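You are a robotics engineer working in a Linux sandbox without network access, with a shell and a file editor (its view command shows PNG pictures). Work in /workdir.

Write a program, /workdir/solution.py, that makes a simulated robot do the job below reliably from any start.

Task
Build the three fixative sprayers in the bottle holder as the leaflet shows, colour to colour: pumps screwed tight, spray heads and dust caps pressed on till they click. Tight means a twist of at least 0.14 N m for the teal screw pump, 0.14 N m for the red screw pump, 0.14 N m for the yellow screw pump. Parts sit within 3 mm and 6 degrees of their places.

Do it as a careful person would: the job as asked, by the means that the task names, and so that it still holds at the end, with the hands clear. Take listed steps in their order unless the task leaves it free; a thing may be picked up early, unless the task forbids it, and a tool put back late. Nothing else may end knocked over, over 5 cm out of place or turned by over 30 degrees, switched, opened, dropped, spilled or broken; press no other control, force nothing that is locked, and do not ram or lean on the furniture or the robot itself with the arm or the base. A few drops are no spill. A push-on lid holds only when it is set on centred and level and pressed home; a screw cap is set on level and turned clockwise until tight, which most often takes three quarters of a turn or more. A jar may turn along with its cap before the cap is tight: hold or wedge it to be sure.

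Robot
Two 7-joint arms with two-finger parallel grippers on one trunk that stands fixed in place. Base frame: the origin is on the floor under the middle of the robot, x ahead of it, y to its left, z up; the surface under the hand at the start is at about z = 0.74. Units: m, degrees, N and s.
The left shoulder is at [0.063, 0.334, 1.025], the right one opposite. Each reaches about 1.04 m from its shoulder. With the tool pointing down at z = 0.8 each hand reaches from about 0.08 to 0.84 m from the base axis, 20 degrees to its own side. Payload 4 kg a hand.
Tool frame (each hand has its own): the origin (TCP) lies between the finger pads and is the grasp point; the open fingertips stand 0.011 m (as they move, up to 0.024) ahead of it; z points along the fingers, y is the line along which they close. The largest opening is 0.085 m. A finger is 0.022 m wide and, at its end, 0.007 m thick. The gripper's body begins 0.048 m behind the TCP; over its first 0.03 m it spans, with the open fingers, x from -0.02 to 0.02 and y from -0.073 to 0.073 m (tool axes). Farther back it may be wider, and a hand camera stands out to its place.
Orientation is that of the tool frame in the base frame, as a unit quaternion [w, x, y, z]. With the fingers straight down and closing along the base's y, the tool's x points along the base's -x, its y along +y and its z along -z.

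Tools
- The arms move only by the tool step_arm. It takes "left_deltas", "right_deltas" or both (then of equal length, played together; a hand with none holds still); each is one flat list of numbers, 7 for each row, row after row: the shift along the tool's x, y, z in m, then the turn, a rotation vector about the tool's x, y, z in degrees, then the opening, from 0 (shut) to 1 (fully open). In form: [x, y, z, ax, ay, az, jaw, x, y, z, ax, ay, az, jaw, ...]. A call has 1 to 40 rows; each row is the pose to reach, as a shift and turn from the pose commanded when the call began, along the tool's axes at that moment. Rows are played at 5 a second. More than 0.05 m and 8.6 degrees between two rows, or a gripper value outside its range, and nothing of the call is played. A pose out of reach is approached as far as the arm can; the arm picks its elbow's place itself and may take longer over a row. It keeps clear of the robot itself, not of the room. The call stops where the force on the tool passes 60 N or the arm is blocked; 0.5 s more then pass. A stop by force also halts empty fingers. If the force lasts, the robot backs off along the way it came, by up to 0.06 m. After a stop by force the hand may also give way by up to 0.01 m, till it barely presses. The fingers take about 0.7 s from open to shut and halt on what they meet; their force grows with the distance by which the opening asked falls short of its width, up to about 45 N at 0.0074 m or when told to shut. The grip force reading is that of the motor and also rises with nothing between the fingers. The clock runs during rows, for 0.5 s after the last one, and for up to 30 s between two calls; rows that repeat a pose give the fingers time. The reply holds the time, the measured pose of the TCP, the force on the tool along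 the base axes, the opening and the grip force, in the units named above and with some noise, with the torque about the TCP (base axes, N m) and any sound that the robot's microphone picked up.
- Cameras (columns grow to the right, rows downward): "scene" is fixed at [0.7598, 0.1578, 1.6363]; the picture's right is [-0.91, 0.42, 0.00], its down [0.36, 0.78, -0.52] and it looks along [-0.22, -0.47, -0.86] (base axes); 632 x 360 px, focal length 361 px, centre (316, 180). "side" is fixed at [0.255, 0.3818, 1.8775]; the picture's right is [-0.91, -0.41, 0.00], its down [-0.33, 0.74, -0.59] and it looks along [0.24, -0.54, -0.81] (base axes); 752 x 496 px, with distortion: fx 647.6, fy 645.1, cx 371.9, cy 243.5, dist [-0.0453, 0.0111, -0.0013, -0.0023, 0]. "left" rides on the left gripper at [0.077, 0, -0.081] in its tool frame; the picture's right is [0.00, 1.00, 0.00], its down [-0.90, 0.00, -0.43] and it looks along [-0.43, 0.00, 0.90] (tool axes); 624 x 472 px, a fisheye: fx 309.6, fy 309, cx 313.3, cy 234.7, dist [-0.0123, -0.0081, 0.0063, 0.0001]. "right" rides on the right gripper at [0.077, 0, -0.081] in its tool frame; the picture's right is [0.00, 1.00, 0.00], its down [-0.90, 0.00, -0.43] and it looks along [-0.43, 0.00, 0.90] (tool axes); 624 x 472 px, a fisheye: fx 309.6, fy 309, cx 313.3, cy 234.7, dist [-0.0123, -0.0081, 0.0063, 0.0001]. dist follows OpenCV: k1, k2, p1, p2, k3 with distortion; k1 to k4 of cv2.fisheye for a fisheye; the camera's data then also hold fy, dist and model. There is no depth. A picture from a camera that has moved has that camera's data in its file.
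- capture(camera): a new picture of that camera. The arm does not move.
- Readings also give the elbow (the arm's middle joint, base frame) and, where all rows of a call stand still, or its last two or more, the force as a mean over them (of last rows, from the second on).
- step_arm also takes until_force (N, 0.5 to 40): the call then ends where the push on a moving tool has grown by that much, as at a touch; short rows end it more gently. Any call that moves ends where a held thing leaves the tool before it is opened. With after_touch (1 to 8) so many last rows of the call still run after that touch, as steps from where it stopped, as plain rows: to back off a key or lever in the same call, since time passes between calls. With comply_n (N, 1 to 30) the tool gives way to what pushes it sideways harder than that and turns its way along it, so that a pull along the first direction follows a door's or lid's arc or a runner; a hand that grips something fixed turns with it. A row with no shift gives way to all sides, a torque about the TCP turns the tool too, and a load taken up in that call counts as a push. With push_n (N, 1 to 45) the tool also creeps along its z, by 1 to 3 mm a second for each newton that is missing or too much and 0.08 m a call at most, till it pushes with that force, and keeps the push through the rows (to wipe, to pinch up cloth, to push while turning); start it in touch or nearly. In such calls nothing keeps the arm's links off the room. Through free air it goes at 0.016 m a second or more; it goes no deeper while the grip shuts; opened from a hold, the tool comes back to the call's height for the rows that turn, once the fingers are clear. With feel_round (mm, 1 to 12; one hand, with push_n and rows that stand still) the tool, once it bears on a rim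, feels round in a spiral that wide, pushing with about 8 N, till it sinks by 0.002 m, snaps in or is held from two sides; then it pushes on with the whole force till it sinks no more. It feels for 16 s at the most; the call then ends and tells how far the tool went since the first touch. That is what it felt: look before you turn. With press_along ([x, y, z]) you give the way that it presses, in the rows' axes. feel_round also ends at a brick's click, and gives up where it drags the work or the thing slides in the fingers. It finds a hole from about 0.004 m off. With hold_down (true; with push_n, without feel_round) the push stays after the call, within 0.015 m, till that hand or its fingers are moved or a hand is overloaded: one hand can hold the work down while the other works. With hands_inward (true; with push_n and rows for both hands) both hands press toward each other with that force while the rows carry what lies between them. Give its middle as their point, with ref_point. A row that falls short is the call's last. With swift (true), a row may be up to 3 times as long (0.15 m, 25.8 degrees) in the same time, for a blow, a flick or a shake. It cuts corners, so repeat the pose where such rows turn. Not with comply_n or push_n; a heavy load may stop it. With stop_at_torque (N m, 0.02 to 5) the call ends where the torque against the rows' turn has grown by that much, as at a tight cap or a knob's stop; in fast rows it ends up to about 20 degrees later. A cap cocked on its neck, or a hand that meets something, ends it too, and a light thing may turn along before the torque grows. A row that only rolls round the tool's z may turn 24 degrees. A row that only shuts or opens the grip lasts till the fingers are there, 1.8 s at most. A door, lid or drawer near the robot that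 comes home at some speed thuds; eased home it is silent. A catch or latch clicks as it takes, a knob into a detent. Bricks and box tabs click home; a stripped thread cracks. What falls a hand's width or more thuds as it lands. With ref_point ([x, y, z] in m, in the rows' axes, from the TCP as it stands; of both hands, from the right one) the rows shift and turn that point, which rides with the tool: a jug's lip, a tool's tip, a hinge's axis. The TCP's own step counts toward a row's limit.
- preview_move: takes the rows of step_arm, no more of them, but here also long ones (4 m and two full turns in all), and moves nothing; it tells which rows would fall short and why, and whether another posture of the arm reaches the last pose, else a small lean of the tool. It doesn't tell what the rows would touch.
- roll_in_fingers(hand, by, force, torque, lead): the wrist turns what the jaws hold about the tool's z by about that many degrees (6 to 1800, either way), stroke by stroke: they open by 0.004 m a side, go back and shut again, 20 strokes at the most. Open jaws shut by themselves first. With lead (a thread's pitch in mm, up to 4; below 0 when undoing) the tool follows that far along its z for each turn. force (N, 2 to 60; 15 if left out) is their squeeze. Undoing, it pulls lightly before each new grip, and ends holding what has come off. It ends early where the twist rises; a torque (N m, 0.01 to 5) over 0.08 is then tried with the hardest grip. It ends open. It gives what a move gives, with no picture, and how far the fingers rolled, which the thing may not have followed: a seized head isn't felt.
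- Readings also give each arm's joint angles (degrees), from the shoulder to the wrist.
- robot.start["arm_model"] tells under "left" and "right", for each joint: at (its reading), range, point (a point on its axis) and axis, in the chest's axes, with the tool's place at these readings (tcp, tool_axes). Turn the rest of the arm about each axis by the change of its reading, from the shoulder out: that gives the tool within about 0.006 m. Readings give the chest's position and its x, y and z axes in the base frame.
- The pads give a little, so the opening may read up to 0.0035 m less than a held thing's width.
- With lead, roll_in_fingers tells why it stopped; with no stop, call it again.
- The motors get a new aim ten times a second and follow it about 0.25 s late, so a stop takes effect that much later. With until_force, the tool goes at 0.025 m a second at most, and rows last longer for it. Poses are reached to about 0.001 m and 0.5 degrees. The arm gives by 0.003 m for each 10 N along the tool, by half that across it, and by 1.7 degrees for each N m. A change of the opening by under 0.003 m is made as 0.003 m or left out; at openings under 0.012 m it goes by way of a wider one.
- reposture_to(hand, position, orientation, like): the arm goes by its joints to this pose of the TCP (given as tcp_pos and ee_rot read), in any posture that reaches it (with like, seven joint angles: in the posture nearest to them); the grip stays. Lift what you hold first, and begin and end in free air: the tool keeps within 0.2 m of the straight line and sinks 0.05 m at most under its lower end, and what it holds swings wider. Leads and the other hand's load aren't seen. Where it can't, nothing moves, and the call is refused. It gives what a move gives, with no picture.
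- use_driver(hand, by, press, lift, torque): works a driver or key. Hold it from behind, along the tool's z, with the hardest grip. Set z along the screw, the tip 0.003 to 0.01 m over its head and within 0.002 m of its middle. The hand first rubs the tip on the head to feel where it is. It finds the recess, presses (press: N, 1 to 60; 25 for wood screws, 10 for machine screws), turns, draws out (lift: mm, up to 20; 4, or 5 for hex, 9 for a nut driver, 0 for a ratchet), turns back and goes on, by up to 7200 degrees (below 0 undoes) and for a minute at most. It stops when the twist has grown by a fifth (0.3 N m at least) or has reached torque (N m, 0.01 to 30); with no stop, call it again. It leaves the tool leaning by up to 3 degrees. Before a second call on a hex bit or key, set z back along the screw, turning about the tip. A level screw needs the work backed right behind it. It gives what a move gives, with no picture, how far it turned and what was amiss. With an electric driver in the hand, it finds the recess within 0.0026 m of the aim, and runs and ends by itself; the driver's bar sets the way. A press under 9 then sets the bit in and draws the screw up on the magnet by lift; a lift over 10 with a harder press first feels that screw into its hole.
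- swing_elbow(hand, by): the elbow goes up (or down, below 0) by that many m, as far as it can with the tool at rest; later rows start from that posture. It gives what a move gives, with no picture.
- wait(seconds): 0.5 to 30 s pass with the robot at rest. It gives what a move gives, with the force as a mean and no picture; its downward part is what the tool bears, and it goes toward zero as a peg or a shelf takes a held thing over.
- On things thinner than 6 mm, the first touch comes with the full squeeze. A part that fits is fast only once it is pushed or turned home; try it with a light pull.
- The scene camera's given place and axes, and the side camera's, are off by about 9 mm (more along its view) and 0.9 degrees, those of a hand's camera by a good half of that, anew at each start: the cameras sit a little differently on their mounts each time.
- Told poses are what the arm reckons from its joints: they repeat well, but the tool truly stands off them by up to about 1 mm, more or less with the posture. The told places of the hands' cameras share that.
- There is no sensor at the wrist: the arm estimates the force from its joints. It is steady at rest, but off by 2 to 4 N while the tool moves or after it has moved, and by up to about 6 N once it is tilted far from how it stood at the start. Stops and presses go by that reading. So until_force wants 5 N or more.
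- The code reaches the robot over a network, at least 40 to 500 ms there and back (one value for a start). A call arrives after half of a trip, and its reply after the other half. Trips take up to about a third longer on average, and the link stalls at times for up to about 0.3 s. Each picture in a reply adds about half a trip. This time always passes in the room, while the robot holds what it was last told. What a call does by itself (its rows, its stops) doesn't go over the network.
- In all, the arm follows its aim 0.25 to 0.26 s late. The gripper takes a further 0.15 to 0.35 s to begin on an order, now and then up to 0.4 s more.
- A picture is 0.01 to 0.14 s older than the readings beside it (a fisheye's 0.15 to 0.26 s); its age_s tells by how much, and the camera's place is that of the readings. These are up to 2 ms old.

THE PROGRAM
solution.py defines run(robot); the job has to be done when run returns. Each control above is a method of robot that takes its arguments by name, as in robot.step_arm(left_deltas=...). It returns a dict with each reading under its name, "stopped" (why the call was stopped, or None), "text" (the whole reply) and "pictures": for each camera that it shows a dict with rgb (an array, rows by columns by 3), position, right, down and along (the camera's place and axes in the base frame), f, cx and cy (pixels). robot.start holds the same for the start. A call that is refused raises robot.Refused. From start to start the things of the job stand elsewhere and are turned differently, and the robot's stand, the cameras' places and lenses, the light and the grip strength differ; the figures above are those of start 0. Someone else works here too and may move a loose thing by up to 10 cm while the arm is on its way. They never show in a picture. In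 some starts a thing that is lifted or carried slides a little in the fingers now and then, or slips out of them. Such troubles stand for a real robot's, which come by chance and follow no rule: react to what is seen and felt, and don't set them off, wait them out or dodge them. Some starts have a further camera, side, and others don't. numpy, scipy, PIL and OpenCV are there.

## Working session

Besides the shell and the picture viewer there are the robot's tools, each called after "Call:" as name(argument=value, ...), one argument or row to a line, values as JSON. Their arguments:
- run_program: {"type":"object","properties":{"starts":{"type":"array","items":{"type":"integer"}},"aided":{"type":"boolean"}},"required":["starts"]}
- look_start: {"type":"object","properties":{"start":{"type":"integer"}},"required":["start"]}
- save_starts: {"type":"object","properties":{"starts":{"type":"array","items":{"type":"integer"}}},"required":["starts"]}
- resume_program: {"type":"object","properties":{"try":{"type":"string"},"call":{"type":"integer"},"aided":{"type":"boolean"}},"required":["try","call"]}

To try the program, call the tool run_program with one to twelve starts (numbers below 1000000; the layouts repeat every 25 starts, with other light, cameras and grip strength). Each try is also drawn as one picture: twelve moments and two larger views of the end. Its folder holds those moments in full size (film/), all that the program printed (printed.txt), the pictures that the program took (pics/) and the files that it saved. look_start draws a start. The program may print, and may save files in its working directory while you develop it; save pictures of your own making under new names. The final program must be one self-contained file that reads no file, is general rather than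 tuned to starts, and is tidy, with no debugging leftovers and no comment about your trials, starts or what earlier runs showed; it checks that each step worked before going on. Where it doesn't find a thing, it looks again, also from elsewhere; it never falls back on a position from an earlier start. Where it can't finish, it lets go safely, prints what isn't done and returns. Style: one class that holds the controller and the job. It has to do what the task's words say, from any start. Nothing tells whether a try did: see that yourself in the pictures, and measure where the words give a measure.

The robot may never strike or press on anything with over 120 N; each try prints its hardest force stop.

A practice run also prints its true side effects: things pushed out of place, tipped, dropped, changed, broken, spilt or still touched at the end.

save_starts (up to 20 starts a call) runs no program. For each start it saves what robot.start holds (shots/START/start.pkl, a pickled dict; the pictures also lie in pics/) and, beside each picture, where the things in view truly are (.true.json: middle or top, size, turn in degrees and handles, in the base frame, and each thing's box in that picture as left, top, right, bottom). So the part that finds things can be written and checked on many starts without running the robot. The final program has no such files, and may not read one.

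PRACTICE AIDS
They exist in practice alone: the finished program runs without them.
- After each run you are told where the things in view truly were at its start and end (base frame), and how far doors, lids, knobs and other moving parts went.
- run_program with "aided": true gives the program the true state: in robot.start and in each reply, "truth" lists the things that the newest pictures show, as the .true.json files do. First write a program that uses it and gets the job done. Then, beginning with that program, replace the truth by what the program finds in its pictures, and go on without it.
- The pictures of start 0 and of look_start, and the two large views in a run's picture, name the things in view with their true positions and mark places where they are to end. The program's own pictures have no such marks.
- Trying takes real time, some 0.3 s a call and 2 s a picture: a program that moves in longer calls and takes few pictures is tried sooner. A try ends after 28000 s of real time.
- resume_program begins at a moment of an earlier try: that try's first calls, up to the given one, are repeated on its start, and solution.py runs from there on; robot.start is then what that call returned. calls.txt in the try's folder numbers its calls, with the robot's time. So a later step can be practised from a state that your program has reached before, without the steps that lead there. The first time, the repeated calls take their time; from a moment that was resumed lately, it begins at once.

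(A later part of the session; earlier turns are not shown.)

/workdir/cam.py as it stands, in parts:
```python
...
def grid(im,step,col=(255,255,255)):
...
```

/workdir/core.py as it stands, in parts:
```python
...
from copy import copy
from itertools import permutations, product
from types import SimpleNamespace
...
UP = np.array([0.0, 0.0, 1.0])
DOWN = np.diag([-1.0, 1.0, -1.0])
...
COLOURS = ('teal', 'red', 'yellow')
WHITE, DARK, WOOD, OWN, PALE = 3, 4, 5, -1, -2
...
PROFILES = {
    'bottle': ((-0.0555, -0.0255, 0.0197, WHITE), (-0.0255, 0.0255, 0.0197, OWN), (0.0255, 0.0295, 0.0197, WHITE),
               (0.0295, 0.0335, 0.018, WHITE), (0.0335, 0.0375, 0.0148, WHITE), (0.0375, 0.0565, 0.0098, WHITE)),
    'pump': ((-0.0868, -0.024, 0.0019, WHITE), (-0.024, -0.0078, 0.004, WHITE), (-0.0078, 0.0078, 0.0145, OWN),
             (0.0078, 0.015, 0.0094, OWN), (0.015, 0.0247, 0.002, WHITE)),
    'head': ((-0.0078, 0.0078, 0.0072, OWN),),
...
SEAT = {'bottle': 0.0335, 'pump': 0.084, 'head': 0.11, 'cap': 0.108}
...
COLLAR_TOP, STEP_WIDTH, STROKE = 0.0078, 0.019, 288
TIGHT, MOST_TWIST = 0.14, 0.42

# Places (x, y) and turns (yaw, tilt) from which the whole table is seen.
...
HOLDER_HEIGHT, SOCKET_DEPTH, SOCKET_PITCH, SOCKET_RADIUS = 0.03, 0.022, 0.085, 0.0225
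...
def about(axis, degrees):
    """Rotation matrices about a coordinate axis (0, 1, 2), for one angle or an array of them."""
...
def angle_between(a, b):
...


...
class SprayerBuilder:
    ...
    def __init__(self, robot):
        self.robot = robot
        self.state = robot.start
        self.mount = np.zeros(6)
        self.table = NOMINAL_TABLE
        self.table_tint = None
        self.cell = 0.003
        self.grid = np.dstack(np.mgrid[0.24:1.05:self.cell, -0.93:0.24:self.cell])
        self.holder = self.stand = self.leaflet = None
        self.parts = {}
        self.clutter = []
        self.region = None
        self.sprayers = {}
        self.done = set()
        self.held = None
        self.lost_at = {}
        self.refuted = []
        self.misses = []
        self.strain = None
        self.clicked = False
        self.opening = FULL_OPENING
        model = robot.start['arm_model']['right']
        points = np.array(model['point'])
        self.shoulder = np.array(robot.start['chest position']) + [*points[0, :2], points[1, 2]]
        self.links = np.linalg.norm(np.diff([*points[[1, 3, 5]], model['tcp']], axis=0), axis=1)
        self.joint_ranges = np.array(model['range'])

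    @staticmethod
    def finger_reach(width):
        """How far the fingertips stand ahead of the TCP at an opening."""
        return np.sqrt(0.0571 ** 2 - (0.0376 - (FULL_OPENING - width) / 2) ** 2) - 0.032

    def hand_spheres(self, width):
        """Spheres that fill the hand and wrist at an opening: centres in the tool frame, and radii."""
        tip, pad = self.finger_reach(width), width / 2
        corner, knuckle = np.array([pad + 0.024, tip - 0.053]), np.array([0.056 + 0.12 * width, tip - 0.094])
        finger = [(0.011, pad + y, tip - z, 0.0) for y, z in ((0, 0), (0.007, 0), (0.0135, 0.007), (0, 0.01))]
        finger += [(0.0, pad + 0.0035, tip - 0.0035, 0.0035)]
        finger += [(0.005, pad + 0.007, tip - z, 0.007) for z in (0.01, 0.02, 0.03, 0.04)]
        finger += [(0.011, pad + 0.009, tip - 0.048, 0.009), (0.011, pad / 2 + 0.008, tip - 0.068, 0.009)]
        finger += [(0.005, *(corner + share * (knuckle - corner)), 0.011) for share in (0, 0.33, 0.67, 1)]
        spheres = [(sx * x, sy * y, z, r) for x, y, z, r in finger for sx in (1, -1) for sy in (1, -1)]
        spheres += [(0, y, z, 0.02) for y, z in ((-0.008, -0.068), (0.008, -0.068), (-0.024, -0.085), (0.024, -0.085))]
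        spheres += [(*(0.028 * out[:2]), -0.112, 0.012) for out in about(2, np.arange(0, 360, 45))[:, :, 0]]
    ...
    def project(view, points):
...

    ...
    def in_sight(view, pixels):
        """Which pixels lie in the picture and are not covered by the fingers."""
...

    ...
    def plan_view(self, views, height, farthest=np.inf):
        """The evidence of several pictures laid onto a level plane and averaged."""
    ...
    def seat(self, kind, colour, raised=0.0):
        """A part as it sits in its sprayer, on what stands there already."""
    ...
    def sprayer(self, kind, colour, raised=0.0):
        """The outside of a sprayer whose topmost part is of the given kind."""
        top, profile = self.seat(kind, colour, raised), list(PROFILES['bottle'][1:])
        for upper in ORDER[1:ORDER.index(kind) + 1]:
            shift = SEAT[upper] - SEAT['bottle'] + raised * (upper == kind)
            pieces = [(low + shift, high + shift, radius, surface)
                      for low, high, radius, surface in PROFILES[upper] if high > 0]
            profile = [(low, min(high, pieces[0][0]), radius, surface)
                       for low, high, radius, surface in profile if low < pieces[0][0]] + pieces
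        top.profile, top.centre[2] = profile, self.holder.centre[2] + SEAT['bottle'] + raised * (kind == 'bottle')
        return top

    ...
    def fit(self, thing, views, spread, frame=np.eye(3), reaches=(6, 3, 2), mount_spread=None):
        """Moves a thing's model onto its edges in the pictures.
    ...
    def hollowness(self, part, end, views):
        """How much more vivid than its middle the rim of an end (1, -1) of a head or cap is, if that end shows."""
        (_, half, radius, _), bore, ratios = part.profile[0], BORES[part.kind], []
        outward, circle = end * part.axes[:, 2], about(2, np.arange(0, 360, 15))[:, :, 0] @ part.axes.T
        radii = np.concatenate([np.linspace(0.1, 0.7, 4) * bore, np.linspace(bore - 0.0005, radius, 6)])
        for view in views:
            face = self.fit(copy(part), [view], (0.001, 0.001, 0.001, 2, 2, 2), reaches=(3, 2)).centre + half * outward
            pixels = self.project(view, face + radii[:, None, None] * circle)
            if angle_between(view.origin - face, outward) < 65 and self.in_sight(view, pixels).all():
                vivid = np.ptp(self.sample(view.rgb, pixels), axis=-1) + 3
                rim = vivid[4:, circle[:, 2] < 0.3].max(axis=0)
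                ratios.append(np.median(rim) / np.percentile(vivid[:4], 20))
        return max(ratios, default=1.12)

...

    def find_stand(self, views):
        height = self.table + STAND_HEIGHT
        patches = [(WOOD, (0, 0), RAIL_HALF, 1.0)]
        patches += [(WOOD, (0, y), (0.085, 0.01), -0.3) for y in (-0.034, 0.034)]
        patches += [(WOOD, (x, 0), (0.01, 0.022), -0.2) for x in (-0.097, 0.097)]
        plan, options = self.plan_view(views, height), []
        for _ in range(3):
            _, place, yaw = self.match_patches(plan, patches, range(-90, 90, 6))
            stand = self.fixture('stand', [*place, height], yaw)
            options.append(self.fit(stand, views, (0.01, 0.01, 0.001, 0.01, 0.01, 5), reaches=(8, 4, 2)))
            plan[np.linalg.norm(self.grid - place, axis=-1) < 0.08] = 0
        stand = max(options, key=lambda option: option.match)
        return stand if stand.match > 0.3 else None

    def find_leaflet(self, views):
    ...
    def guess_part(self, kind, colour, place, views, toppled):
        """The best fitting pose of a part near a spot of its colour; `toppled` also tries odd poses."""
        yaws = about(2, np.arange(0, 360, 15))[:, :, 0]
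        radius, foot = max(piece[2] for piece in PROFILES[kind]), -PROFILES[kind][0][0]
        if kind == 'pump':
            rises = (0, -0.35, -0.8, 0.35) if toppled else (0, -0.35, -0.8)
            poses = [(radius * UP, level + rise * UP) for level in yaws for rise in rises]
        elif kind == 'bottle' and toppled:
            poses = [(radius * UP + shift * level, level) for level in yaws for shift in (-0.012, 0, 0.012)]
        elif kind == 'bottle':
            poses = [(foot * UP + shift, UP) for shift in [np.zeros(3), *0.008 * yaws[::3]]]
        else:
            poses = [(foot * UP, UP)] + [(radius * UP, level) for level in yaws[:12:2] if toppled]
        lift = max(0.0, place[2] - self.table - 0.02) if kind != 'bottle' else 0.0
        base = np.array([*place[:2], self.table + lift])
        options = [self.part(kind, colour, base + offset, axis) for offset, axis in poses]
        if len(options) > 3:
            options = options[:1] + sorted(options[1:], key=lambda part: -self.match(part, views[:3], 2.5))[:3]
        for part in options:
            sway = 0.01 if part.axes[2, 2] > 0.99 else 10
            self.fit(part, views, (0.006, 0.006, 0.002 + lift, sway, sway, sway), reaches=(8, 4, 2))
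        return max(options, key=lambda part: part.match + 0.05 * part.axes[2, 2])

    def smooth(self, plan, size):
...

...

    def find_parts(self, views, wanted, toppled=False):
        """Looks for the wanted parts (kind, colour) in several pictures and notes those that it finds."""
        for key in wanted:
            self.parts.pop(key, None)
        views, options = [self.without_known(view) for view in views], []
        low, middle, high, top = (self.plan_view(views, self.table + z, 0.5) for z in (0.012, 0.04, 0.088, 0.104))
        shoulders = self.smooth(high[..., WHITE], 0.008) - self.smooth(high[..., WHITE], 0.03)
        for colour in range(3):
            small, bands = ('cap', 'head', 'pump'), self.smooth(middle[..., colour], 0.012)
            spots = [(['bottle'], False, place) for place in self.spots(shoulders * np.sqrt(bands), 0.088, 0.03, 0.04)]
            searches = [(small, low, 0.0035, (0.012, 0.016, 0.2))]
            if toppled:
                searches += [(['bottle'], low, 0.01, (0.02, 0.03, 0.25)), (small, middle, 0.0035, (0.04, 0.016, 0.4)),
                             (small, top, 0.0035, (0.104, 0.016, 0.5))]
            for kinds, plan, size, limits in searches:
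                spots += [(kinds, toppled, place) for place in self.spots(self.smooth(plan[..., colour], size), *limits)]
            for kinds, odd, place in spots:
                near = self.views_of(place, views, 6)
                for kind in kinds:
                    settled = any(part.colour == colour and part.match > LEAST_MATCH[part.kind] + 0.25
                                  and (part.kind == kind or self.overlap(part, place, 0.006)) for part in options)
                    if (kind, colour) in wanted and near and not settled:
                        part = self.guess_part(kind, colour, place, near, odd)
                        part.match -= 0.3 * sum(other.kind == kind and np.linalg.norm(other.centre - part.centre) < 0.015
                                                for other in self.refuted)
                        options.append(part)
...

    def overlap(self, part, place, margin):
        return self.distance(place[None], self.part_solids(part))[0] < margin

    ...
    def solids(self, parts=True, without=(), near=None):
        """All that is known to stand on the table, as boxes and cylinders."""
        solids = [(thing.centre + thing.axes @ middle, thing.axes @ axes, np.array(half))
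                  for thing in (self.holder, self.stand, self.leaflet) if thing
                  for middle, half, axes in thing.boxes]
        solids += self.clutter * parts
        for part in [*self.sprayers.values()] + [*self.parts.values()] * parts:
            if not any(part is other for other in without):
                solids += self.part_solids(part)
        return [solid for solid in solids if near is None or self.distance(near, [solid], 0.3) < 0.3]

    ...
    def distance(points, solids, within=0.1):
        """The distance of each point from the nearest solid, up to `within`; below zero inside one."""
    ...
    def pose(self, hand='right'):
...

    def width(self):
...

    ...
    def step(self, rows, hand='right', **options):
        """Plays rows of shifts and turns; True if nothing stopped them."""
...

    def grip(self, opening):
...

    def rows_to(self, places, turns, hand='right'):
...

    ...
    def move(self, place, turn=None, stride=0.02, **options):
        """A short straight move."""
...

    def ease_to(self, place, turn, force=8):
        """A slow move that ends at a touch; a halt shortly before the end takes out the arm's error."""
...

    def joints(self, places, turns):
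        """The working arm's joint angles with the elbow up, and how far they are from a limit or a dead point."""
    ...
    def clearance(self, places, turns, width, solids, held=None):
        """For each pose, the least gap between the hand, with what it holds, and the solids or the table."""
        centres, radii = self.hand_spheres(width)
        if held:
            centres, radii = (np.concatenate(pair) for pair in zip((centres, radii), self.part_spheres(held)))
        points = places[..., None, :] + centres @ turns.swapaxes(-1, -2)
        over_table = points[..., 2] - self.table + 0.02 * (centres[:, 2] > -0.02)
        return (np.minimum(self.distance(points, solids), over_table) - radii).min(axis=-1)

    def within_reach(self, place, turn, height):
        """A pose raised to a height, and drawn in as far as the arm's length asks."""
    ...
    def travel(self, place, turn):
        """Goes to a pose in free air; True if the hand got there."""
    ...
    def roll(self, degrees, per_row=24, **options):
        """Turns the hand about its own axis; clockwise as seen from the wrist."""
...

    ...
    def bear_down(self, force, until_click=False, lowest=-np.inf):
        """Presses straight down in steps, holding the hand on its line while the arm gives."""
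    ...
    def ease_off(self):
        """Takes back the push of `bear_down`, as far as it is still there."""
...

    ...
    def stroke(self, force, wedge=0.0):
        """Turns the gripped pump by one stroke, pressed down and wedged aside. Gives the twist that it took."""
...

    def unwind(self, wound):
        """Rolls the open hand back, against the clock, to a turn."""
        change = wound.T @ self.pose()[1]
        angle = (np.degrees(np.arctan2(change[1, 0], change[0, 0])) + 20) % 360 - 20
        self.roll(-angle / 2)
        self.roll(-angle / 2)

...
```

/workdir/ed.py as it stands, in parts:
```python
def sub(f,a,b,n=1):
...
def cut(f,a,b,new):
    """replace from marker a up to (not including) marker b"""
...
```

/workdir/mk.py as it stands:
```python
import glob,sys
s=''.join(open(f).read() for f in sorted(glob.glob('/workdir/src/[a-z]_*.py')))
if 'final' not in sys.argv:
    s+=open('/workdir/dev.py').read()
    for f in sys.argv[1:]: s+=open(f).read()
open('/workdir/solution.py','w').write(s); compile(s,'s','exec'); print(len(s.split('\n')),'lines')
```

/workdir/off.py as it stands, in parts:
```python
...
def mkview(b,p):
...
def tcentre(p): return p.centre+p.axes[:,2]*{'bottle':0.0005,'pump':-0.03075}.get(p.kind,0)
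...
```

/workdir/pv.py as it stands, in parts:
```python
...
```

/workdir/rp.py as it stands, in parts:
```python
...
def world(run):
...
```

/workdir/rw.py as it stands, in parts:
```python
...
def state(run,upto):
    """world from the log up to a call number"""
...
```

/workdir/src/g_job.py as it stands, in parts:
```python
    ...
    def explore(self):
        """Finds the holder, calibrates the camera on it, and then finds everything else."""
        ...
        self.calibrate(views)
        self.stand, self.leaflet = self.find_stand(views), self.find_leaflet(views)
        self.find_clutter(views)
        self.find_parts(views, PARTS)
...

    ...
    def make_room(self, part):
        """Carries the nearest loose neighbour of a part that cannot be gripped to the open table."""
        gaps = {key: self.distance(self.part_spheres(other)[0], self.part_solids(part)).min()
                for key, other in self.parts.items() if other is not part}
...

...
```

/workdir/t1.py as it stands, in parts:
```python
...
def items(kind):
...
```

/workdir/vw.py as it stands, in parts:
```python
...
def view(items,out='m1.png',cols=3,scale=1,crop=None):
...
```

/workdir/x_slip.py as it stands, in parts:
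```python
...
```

View /workdir/m1.png

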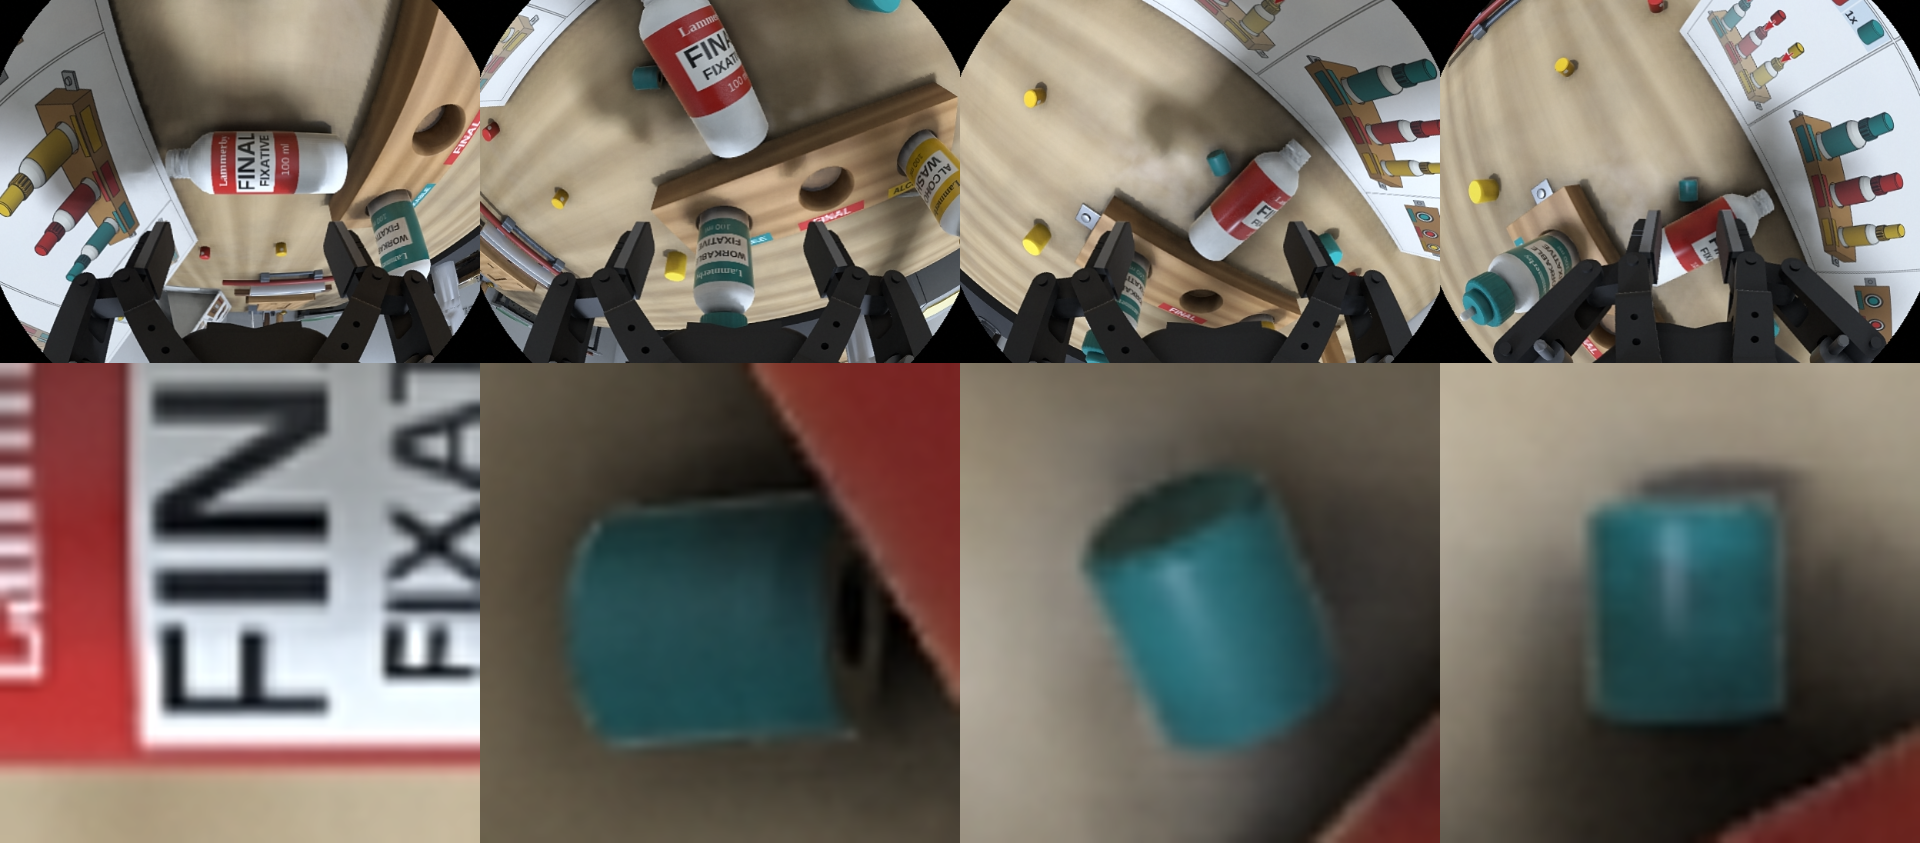

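```bash
cd /workdir && cp -r src src_c5 && cat ed.py && python3 - <<'E'
from ed import *
sub('b',"""        self.table_tint = None
""","""        self.wall = -np.inf
        self.table_tint = None
""")
sub('b',"np.mgrid[0.24:1.05:self.cell, -0.93:0.24:self.cell]","np.mgrid[0.21:1.05:self.cell, -1.05:0.24:self.cell]")
sub('c',"""    def find_stand(self, views):
""",'''    def find_wall(self, views):
        """The y at which the wall on the right meets the table, where white gives way to wood."""
        white = np.median(self.plan_view(views, self.table)[..., WHITE], axis=0)
        return self.grid[0, np.cumsum(0.3 - white).argmin(), 1]

    def find_stand(self, views):
''')
sub('g',"""        self.stand, self.leaflet = self.find_stand(views), self.find_leaflet(views)
""","""        self.wall, self.stand, self.leaflet = self.find_wall(views), self.find_stand(views), self.find_leaflet(views)
""")
sub('e','''        """For each pose, the least gap between the hand, with what it holds, and the solids or the table."""''',
'''        """For each pose, the least gap between the hand, with what it holds, and the solids, table or wall."""''')
sub('e',"""        over_table = points[..., 2] - self.table + 0.02 * (centres[:, 2] > -0.02)
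        return (np.minimum(self.distance(points, solids), over_table) - radii).min(axis=-1)
""","""        over_table = points[..., 2] - self.table + 0.02 * (centres[:, 2] > -0.02)
        off_wall = points[..., 1] - self.wall - 0.02 * (centres[:, 2] < -0.2)
        return (np.minimum(self.distance(points, solids), np.minimum(over_table, off_wall)) - radii).min(axis=-1)
""")
sub('c',"""            face = self.fit(copy(part), [view], (0.001, 0.001, 0.001, 2, 2, 2), reaches=(3, 2)).centre + half * outward
            pixels = self.project(view, face + radii[:, None, None] * circle)
            if angle_between(view.origin - face, outward) < 65 and self.in_sight(view, pixels).all():
""","""            seen = self.fit(copy(part), [view], (0.001, 0.001, 0.001, 2, 2, 2), reaches=(3, 2))
            face = seen.centre + half * outward
            pixels = self.project(view, face + radii[:, None, None] * circle)
            if seen.match > 0.3 and angle_between(view.origin - face, outward) < 69 and self.in_sight(view, pixels).all():
""")
# bottles on the holder
sub('d',"""        lift = max(0.0, place[2] - self.table - 0.02) if kind != 'bottle' else 0.0
        base = np.array([*place[:2], self.table + lift])
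""","""        if kind == 'bottle' and self.overlap(self.holder, np.array([*place[:2], self.table + 0.01]), 0.005):
            poses = [(offset + floor * UP, axis) for offset, axis in poses
                     for floor in (HOLDER_HEIGHT, HOLDER_HEIGHT - SOCKET_DEPTH)]
        lift = max(0.0, place[2] - self.table - 0.02) if kind != 'bottle' else 0.0
        base = np.array([*place[:2], self.table + lift])
""")
sub('d',"""        low, middle, high, top = (self.plan_view(views, self.table + z, 0.5) for z in (0.012, 0.04, 0.088, 0.104))
        shoulders = self.smooth(high[..., WHITE], 0.008) - self.smooth(high[..., WHITE], 0.03)
        for colour in range(3):
            small, bands = ('cap', 'head', 'pump'), self.smooth(middle[..., colour], 0.012)
            spots = [(['bottle'], False, place) for place in self.spots(shoulders * np.sqrt(bands), 0.088, 0.03, 0.04)]
            searches = [(small, low, 0.0035, (0.012, 0.016, 0.2))]
            if toppled:
                searches += [(['bottle'], low, 0.01, (0.02, 0.03, 0.25)), (small, middle, 0.0035, (0.04, 0.016, 0.4)),
                             (small, top, 0.0035, (0.104, 0.016, 0.5))]
            for kinds, plan, size, limits in searches:
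                spots += [(kinds, toppled, place) for place in self.spots(self.smooth(plan[..., colour], size), *limits)]
            for kinds, odd, place in spots:
""","""        plan_at = cache(lambda height: self.plan_view(views, self.table + height, 0.5))
        for colour in range(3):
            for kinds, odd, place in self.candidates(plan_at, colour, toppled):
""")
sub('d',"""    def find_parts(self, views""",'''    def candidates(self, plan_at, colour, toppled):
        """Spots where a part of a colour may be: the kinds to try, whether in odd poses, and the place.

        `plan_at` gives the plan view at a height over the table. A part that fell (`toppled`) is also
        looked for on top of the holder and the stand.
        """
        def blobs(surface, height, size):
            return self.smooth(plan_at(height)[..., surface], size)

        for floor in (0.0, HOLDER_HEIGHT) if toppled else (0.0,):
            shoulders = blobs(WHITE, floor + 0.088, 0.008) - blobs(WHITE, floor + 0.088, 0.03)
            for place in self.spots(shoulders * np.sqrt(blobs(colour, floor + 0.04, 0.012)), floor + 0.088, 0.03, 0.04):
                yield ['bottle'], False, place
        small = ('cap', 'head', 'pump')
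        searches = [(small, 0.012, 0.0035, 0.016, 0.2), (['bottle'], 0.012, 0.01, 0.03, 0.25),
                    (['bottle'], 0.04, 0.01, 0.03, 0.4), (small, 0.04, 0.0035, 0.016, 0.4),
                    (small, 0.104, 0.0035, 0.016, 0.5)]
        for kinds, height, size, spacing, least in searches if toppled else searches[:1]:
            for place in self.spots(blobs(colour, height, size), height, spacing, least):
                yield kinds, toppled, place

    def find_parts(self, views''')
sub('a',"from itertools import","from functools import cache\nfrom itertools import")
sub('d','''    @staticmethod
    def part_solids(part):
        """A part as cylinders: (centre, axes, half sizes); a cylinder has a radius and a half length."""
        return [(part.centre + (low + high) / 2 * part.axes[:, 2], part.axes, np.array([radius, (high - low) / 2]))
                for low, high, radius, _ in part.profile]
''','''    @staticmethod
    def solids_of(thing):
        """A thing as boxes or cylinders: (centre, axes, half sizes); a cylinder has a radius and a half length."""
        if thing.kind not in PROFILES:
            return [(thing.centre + thing.axes @ middle, thing.axes @ axes, np.array(half))
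                    for middle, half, axes in thing.boxes]
        return [(thing.centre + (low + high) / 2 * thing.axes[:, 2], thing.axes, np.array([radius, (high - low) / 2]))
                for low, high, radius, _ in thing.profile]
''')
sub('d','''        solids = [(thing.centre + thing.axes @ middle, thing.axes @ axes, np.array(half))
                  for thing in (self.holder, self.stand, self.leaflet) if thing
                  for middle, half, axes in thing.boxes]
        solids += self.clutter * parts
        for part in [*self.sprayers.values()] + [*self.parts.values()] * parts:
            if not any(part is other for other in without):
                solids += self.part_solids(part)
''','''        things = [self.holder, self.stand, self.leaflet, *self.sprayers.values()] + [*self.parts.values()] * parts
        solids = [solid for thing in things if thing and not any(thing is other for other in without)
                  for solid in self.solids_of(thing)] + self.clutter * parts
''')
sub('d',"""    def overlap(self, part, place, margin):
        return self.distance(place[None], self.part_solids(part))[0] < margin""","""    def overlap(self, thing, place, margin):
        return self.distance(place[None], self.solids_of(thing))[0] < margin""")
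E
sed -i 's/part_solids/solids_of/g' src/*.py dev.py tmc.py; python3 --version; grep -n "def stroke" -A55 src/g_job.py | head -5
```

```text
def sub(f,a,b,n=1):
    f=f if '/' in f else __import__('glob').glob(f'/workdir/src/{f}_*.py')[0]
    s=open(f).read(); assert s.count(a)>=1,(f,a); open(f,'w').write(s.replace(a,b) if n==0 else s.replace(a,b,n))
def cut(f,a,b,new):
    """replace from marker a up to (not including) marker b"""
    f=f if '/' in f else __import__('glob').glob(f'/workdir/src/{f}_*.py')[0]
    s=open(f).read(); i=s.index(a); j=s.index(b,i+1) if b else len(s); open(f,'w').write(s[:i]+new+s[j:])
Python 3.13.15
309:    def stroke(self, force, wedge=0.0):
310-        """Turns the gripped pump by one stroke, pressed down and wedged aside. Gives the twist that it took."""
311-        twists, aside = [], wedge * self.holder.axes[:, 0]
312-        self.bear_down(force)
313-        if wedge:
```

```bash
cd /workdir && python3 - <<'E'
from ed import *
sub('d',"for floor in (HOLDER_HEIGHT, HOLDER_HEIGHT - SOCKET_DEPTH)]","for floor in (0.0, HOLDER_HEIGHT, HOLDER_HEIGHT - SOCKET_DEPTH)]")
sub('c',"""        top.profile, top.centre[2] = profile, self.holder.centre[2] + SEAT['bottle'] + raised * (kind == 'bottle')
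""","""        top.centre[2] = self.holder.centre[2] + SEAT['bottle'] + raised * (kind == 'bottle')
        top.profile, top.raised = profile, raised
""")
cut('g',"    def stroke(self","    def unwind(",'''    def stroke(self, force, wedge):
        """Turns the gripped pump by one stroke, pressed down and wedged aside.

        Gives the twist that it took, and the height of the hand at the end.
        """
        twists, aside = [], wedge * self.holder.axes[:, 0]
        self.bear_down(force)
        if wedge:
            place, turn = self.pose()
            self.step([self.rows_to(place + aside, turn)] * 2)
            self.strain.ahead += aside
        pieces, per_row = (6, 8) if force > RUN_DOWN_PUSH else (2, 24)
        for _ in range(pieces):
            before = self.twist()
            if not self.roll(STROKE / pieces, per_row, push_n=force, stop_at_torque=MOST_TWIST):
                twists = [before + MOST_TWIST] if 'torque' in self.state['stopped'] else [-np.inf]
                break
            twists.append(self.twist())
        height = self.pose()[0][2]
        self.ease_off()
        return np.mean(twists[-4:]), height

    def grip_step(self, place, turn):
        """Shuts the fingers on the step of a pump, a little lower or higher if they miss it. True if they have it."""
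        for _ in range(4):
            self.ease_to(place, turn)
            self.grip(STEP_WIDTH - 0.008)
            error = self.width() - STEP_WIDTH
            if abs(error) < 0.003:
                return True
            self.grip(STEP_WIDTH + 0.016)
            place = place + np.copysign(0.0025, error) * UP
        return False

    def screw(self, colour):
        """Runs a pump down its thread and tightens it. Pressing on it keeps the bottle from turning along."""
        home = self.seat('bottle', colour).centre
        home[2] = self.seat('pump', colour).centre[2] + COLLAR_TOP + self.finger_reach(STEP_WIDTH)
        wound = about(2, STROKE / 2 - self.joints(home, about(2, 180) @ DOWN)[0][6] + 180) @ DOWN
        self.opening, raised, idle, tight = STEP_WIDTH + 0.016, self.sprayers[colour].raised, [], False
        if not self.travel(home + 0.04 * UP, wound):
            return False
        strokes = [(RUN_DOWN_PUSH, 0.0)] * 6 + [(TIGHTENING_PUSH, wedge) for wedge in (0.0, -0.003, 0.003, -0.004)]
        while strokes and not tight and self.grip_step(home + (raised + 0.0005) * UP, wound):
            force, wedge = strokes.pop(0)
            idle.append(self.twist())
            twist, height = self.stroke(force, wedge)
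            sunk, raised = home[2] + raised - height, height - home[2]
            self.grip(STEP_WIDTH + 0.016)
            idle.append(self.twist())
            tight = force == TIGHTENING_PUSH and twist - np.mean(idle) > 1.4 * TIGHT and raised < 0.0025
            if len(strokes) <= 6 and sunk < 0.001:
                strokes = strokes[-4:]
            if not tight:
                self.move(home + (raised + 0.006) * UP)
                self.unwind(wound)
                idle.append(self.twist())
        self.move(home + 0.05 * UP)
        return tight

''')
sub('a',"TIGHT, MOST_TWIST = 0.14, 0.42\n","RUN_DOWN_PUSH, TIGHTENING_PUSH = 12, 45\nTIGHT, MOST_TWIST = 0.14, 0.42\n")
E
cat dev.py; cat rp.py
```

```text
# ======================= development harness
import pickle as _pk, time as _time, traceback as _tb
np.set_printoptions(precision=4,suppress=True,linewidth=250)
_NAME={'bottle':'small %s bottle','pump':'%s screw pump','head':'%s spray head','cap':'%s dust cap'}
_F=open('dev.txt','w',buffering=1); _TH={}; _PICS=[]; _DEPTH=[0]; _N=[0]; _B=[None]
def _p(*a): print('  '*_DEPTH[0]+' '.join(str(x) for x in a),file=_F)
class _Proxy:
    def __init__(s,r): s._r=r; s.start=r.start; s.Refused=r.Refused
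    def __getattr__(s,n):
        f=getattr(s._r,n)
        def g(**k):
            r=f(**k); _N[0]+=1
            for t in r.get('truth') or []: _TH[t['name']]=t
            if n=='capture':
                b=_B[0]; p=dict(r['pictures'][k['camera']]); p['rgb']=cv2.imencode('.png',p['rgb'])[1]
                p.update(read={a:v for a,v in b.state.items() if a!='pictures'},truth=r.get('truth'),call=_N[0],held=copy(b.held),mount=b.mount.copy()); _PICS.append(p)
                _p(f'#{_N[0]} PIC {len(_PICS)-1}')
            else:
                h='left' if 'left_deltas' in k else 'right'
                ex=[l for l in r['text'].split('\n') if not l.startswith(('clock','left_','right_','chest','left joints','right joints'))]
                o={a:v for a,v in k.items() if not a.endswith('deltas') and a not in('position','orientation','like','hand')}
                _p(f'#{_N[0]}',n[:4],len(k.get(h+'_deltas',[]))//7,o or '',r['clock'],r[h+'_tcp_pos'],'F',r[h+'_wrist_force'],'Tz',r[h+'_torque'][2],'w',r[h+'_width'],'q',[round(a) for a in r[h+'_joint angles']],(r['stopped'] or '')[:75],[e[:110] for e in ex if not e.startswith('stopped')] or '')
            return r
        return g
def _tc(p): return p.centre+p.axes[:,2]*{'bottle':0.0005,'pump':-0.03075}.get(p.kind,0)
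def _err(p):
    t=_TH.get(_NAME[p.kind]%COLOURS[p.colour])
    s=f'{p.kind}{p.colour} {p.centre} ax {p.axes[:,2].round(2)} m {p.match:.2f}'
    return s+(f" | err {((_tc(p)-t['centre'])*1000).round(1)} tilt {angle_between(p.axes[:,2],UP):.0f}/{t['tilt']}" if t else '')
def _short(x):
    if isinstance(x,SimpleNamespace):
        if hasattr(x,'profile'): return _err(x)
        if hasattr(x,'gap'): return f"pose {x.place} z {x.turn[:,2].round(2)} x {x.turn[:,0].round(2)} w {x.width:.3f} open {x.opening:.3f} gap {x.gap:.3f} {getattr(x,'direct','')}"
        return '.'
    if isinstance(x,np.ndarray): return x.round(4) if x.ndim==1 else '.'
    if isinstance(x,list): return f'[{len(x)}]'
    return x
def _wrap(n,after=None):
    f=getattr(SprayerBuilder,n)
    def g(self,*a,**k):
        _p('>'+n,*[_short(x) for x in a if n not in('take',)]); _DEPTH[0]+=1
        try: r=f(self,*a,**k)
        finally: _DEPTH[0]-=1
        _p('<'+n,_short(r),after(self,a,r) if after else ''); return r
    setattr(SprayerBuilder,n,g)
def _stack(b,a,r):
    c=COLOURS[r.colour]; return f'socket off {((r.centre-b.seat("bottle",r.colour).centre)*1000).round(1)} '+' '.join(f"{k[0]}{(np.array(_TH[_NAME[k]%c]['centre'])*1000).round().astype(int)}t{_TH[_NAME[k]%c]['tilt']}" for k in PROFILES if _NAME[k]%c in _TH and list(PROFILES).index(k)<=list(PROFILES).index(r.kind))
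for _n in 'fit_part search plan take confirm put_down insert screw press_from_above bear_down stroke lower_in press_on inspect make_room let_go examine'.split():
    if hasattr(SprayerBuilder,_n): _wrap(_n)
_wrap('explore',lambda b,a,r:f'mount {b.mount} holder {b.holder.centre} {b.holder.slots}\n'+'\n'.join(_err(p) for p in b.parts.values()))
_wrap('find_parts',lambda b,a,r:[_err(b.parts[k]) for k in a[1] if k in b.parts] if len(a[1])<12 else '')
_wrap('measure_hold',lambda b,a,r:f'{b.held.centre} {b.held.axes[:,2].round(3)} '+_err(b.carried(b.held,*b.pose())) if b.held else '')
_wrap('hollowness')
_mh0=SprayerBuilder.measure_hold
def _mh1(self,view):
    h=self.held; _p('EXPECT',h.centre,h.axes[:,2].round(3),_err(self.carried(h,*self.pose()))); return _mh0(self,view)
SprayerBuilder.measure_hold=_mh1
_ss0=SprayerBuilder.see_top
def _ss2(self,v,k,c):
    r=_ss0(self,v,k,c); _p(f'top {k}{c} m {r.match:.2f} rise {(r.centre[2]-self.seat(k,c).centre[2])*1000:.1f}',_stack(self,None,r)); return r
SprayerBuilder.see_top=_ss2
def run(robot):
    t0=_time.time(); b=_B[0]=SprayerBuilder(_Proxy(robot))
    try: b.run()
    except Exception: _p(_tb.format_exc()); print(_tb.format_exc()[-600:])
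    _pk.dump(_PICS,open('pics.pkl','wb'))
    print('calls',_N[0],'pics',len(_PICS),'clock',b.state['clock'],'real',round(_time.time()-t0),'done',len(b.done))
"""replay searches offline: rp.py RUN [picno of first search picture ...]"""
from pv import *
import re
def world(run):
    b,P=load(run); b.mount=np.zeros(6); T=open(f'runs/{run}/dev.txt').read()
    n=len(re.findall('PIC',T[:T.index('<explore')])); V=[mkview(b,p) for p in P[:n]]
    b.holder=b.find_holder(V[:9]); b.calibrate(V); b.stand,b.leaflet=b.find_stand(V),b.find_leaflet(V); b.find_clutter(V); b.find_parts(V,ALL)
    places=np.array([t.centre[:2] for t in (b.holder,*b.parts.values())]); b.region=places.min(0)-.01,places.max(0)+.01
    return b,P,T
def searches(run):
    b,P,T=world(run); L=T.split('\n'); i=0; out=[]
    for c in range(3): b.parts.pop(('bottle',c)); b.sprayers[c]=b.sprayer('bottle',c)
    for i,l in enumerate(L):
        m=re.match(r">search \('(\w+)', (\d)\)",l)
        if m:
            key=(m.group(1),int(m.group(2))); j=i
            while not L[j].startswith('<search'): j+=1
            k=i
            while '>find_parts' not in L[k]: k+=1
            pics=[int(x) for x in re.findall(r'PIC (\d+)','\n'.join(L[i:k]))]; allp=[int(x) for x in re.findall(r'PIC (\d+)','\n'.join(L[i:j]))]
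            th=[t for p in P[pics[0]:allp[-1]+7] for t in p['truth'] or [] if t['name']==NAME[key[0]]%COLOURS[key[1]]]
            b.parts.pop(key,None)
            out.append(dict(key=key,pics=pics,allp=allp,th=th[0] if th else None,parts=dict(b.parts)))
            s=re.findall(r"(\w+?)(\d) \[([^\]]*)\] ax \[([^\]]*)\]",L[j-1])
            for kind,c,p,a in s: 
                q=b.part(kind,int(c),np.array(p.split(),float),np.array(a.split(),float))
                if not th or np.linalg.norm(q.centre-th[0]['centre'])<0.03: b.parts[kind,int(c)]=q
    b.robot=None
    pickle.dump((b,out),open(f'rs_{run}.pkl','wb'))
if __name__=='__main__':
    for r in sys.argv[1:]: searches(r)
```

```bash
cd /workdir && rm -f ws_*.pkl && sed -i 's/b.stand,b.leaflet=b.find_stand(V),b.find_leaflet(V);/b.wall=b.find_wall(V); b.stand,b.leaflet=b.find_stand(V),b.find_leaflet(V);/' rp.py && cat > t7.py <<'E'
from rp import *
from multiprocessing import Pool
def f(run):
    t=time.time(); b,P,T=world(run)
    th={t['name']:t for p in P[:13] for t in p['truth'] or []}
    e=[np.linalg.norm(tcentre(p)-th[NAME[k[0]]%COLOURS[k[1]]]['centre']) for k,p in b.parts.items()]
    s=f"{run} wall {b.wall-b.holder.centre[1]:.3f} n {len(b.parts)} maxerr {max(e):.4f} stand {b.stand is not None} leaf {b.leaflet.centre if b.leaflet else None} clutter {len(b.clutter)} t {time.time()-t:.0f}"
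    if run=='025_start11':
        b.parts.pop(('bottle',0)); b.sprayers[0]=b.sprayer('bottle',0); b.parts.pop(('bottle',1))
        V=[mkview(b,P[i]) for i in range(17,22)]; t=time.time(); b.find_parts(V,[('bottle',1)],True); s+=f"\n {b.parts.get(('bottle',1))} {time.time()-t}"
    return s
if __name__=='__main__':
    runs=[os.path.basename(r) for r in sorted(glob.glob('runs/02[145]_*'))]
    for s in Pool(4).map(f,runs): print(s)
E
nproc; python3 t7.py
```

```text
2
021_start0 wall -0.638 n 12 maxerr 0.0022 stand True leaf [ 0.811 -0.326  0.744] clutter 1 t 19
021_start12 wall -0.638 n 12 maxerr 0.0019 stand True leaf [ 0.778 -0.27   0.745] clutter 1 t 17
021_start13 wall -0.639 n 12 maxerr 0.0025 stand True leaf [ 0.837 -0.339  0.745] clutter 1 t 20
021_start5 wall -0.639 n 12 maxerr 0.0030 stand True leaf [ 0.781 -0.214  0.744] clutter 1 t 18
024_start1 wall -0.637 n 12 maxerr 0.0023 stand True leaf [ 0.788 -0.341  0.744] clutter 1 t 20
024_start2 wall -0.638 n 12 maxerr 0.0027 stand True leaf [ 0.786 -0.289  0.745] clutter 1 t 24
024_start3 wall -0.638 n 12 maxerr 0.0020 stand True leaf [ 0.784 -0.327  0.746] clutter 1 t 17
024_start4 wall -0.639 n 12 maxerr 0.0025 stand True leaf [ 0.786 -0.339  0.744] clutter 1 t 19
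025_start10 wall -0.637 n 12 maxerr 0.0023 stand True leaf [ 0.786 -0.389  0.745] clutter 1 t 17
025_start11 wall -0.638 n 12 maxerr 0.0025 stand True leaf [ 0.836 -0.289  0.744] clutter 1 t 24
 namespace(kind='bottle', colour=1, profile=((-0.0555, -0.0255, 0.0197, 3), (-0.0255, 0.0255, 0.0197, -1), (0.0255, 0.0295, 0.0197, 3), (0.0295, 0.0335, 0.018, 3), (0.0335, 0.0375, 0.0148, 3), (0.0375, 0.0565, 0.0098, 3)), centre=array([ 0.672, -0.264,  0.824]), axes=array([[ 1.,  0.,  0.],
       [-0.,  1.,  0.],
       [-0., -0.,  1.]]), match=0.7358831217859573) 26.5772647857666
025_start14 wall -0.640 n 12 maxerr 0.0031 stand True leaf [ 0.771 -0.387  0.744] clutter 1 t 25
025_start15 wall -0.640 n 12 maxerr 0.0034 stand True leaf [ 0.787 -0.338  0.744] clutter 1 t 19
025_start6 wall -0.636 n 12 maxerr 0.0022 stand True leaf [ 0.836 -0.291  0.745] clutter 1 t 20
025_start7 wall -0.639 n 12 maxerr 0.0073 stand True leaf [ 0.837 -0.305  0.744] clutter 1 t 24
025_start8 wall -0.638 n 12 maxerr 0.0027 stand True leaf [ 0.785 -0.34   0.744] clutter 1 t 22
025_start9 wall -0.640 n 12 maxerr 0.0024 stand True leaf [ 0.837 -0.29   0.745] clutter 1 t 16
```

```bash
cd /workdir && python3 mk.py x_slip.py
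```

```text
1555 lines
```

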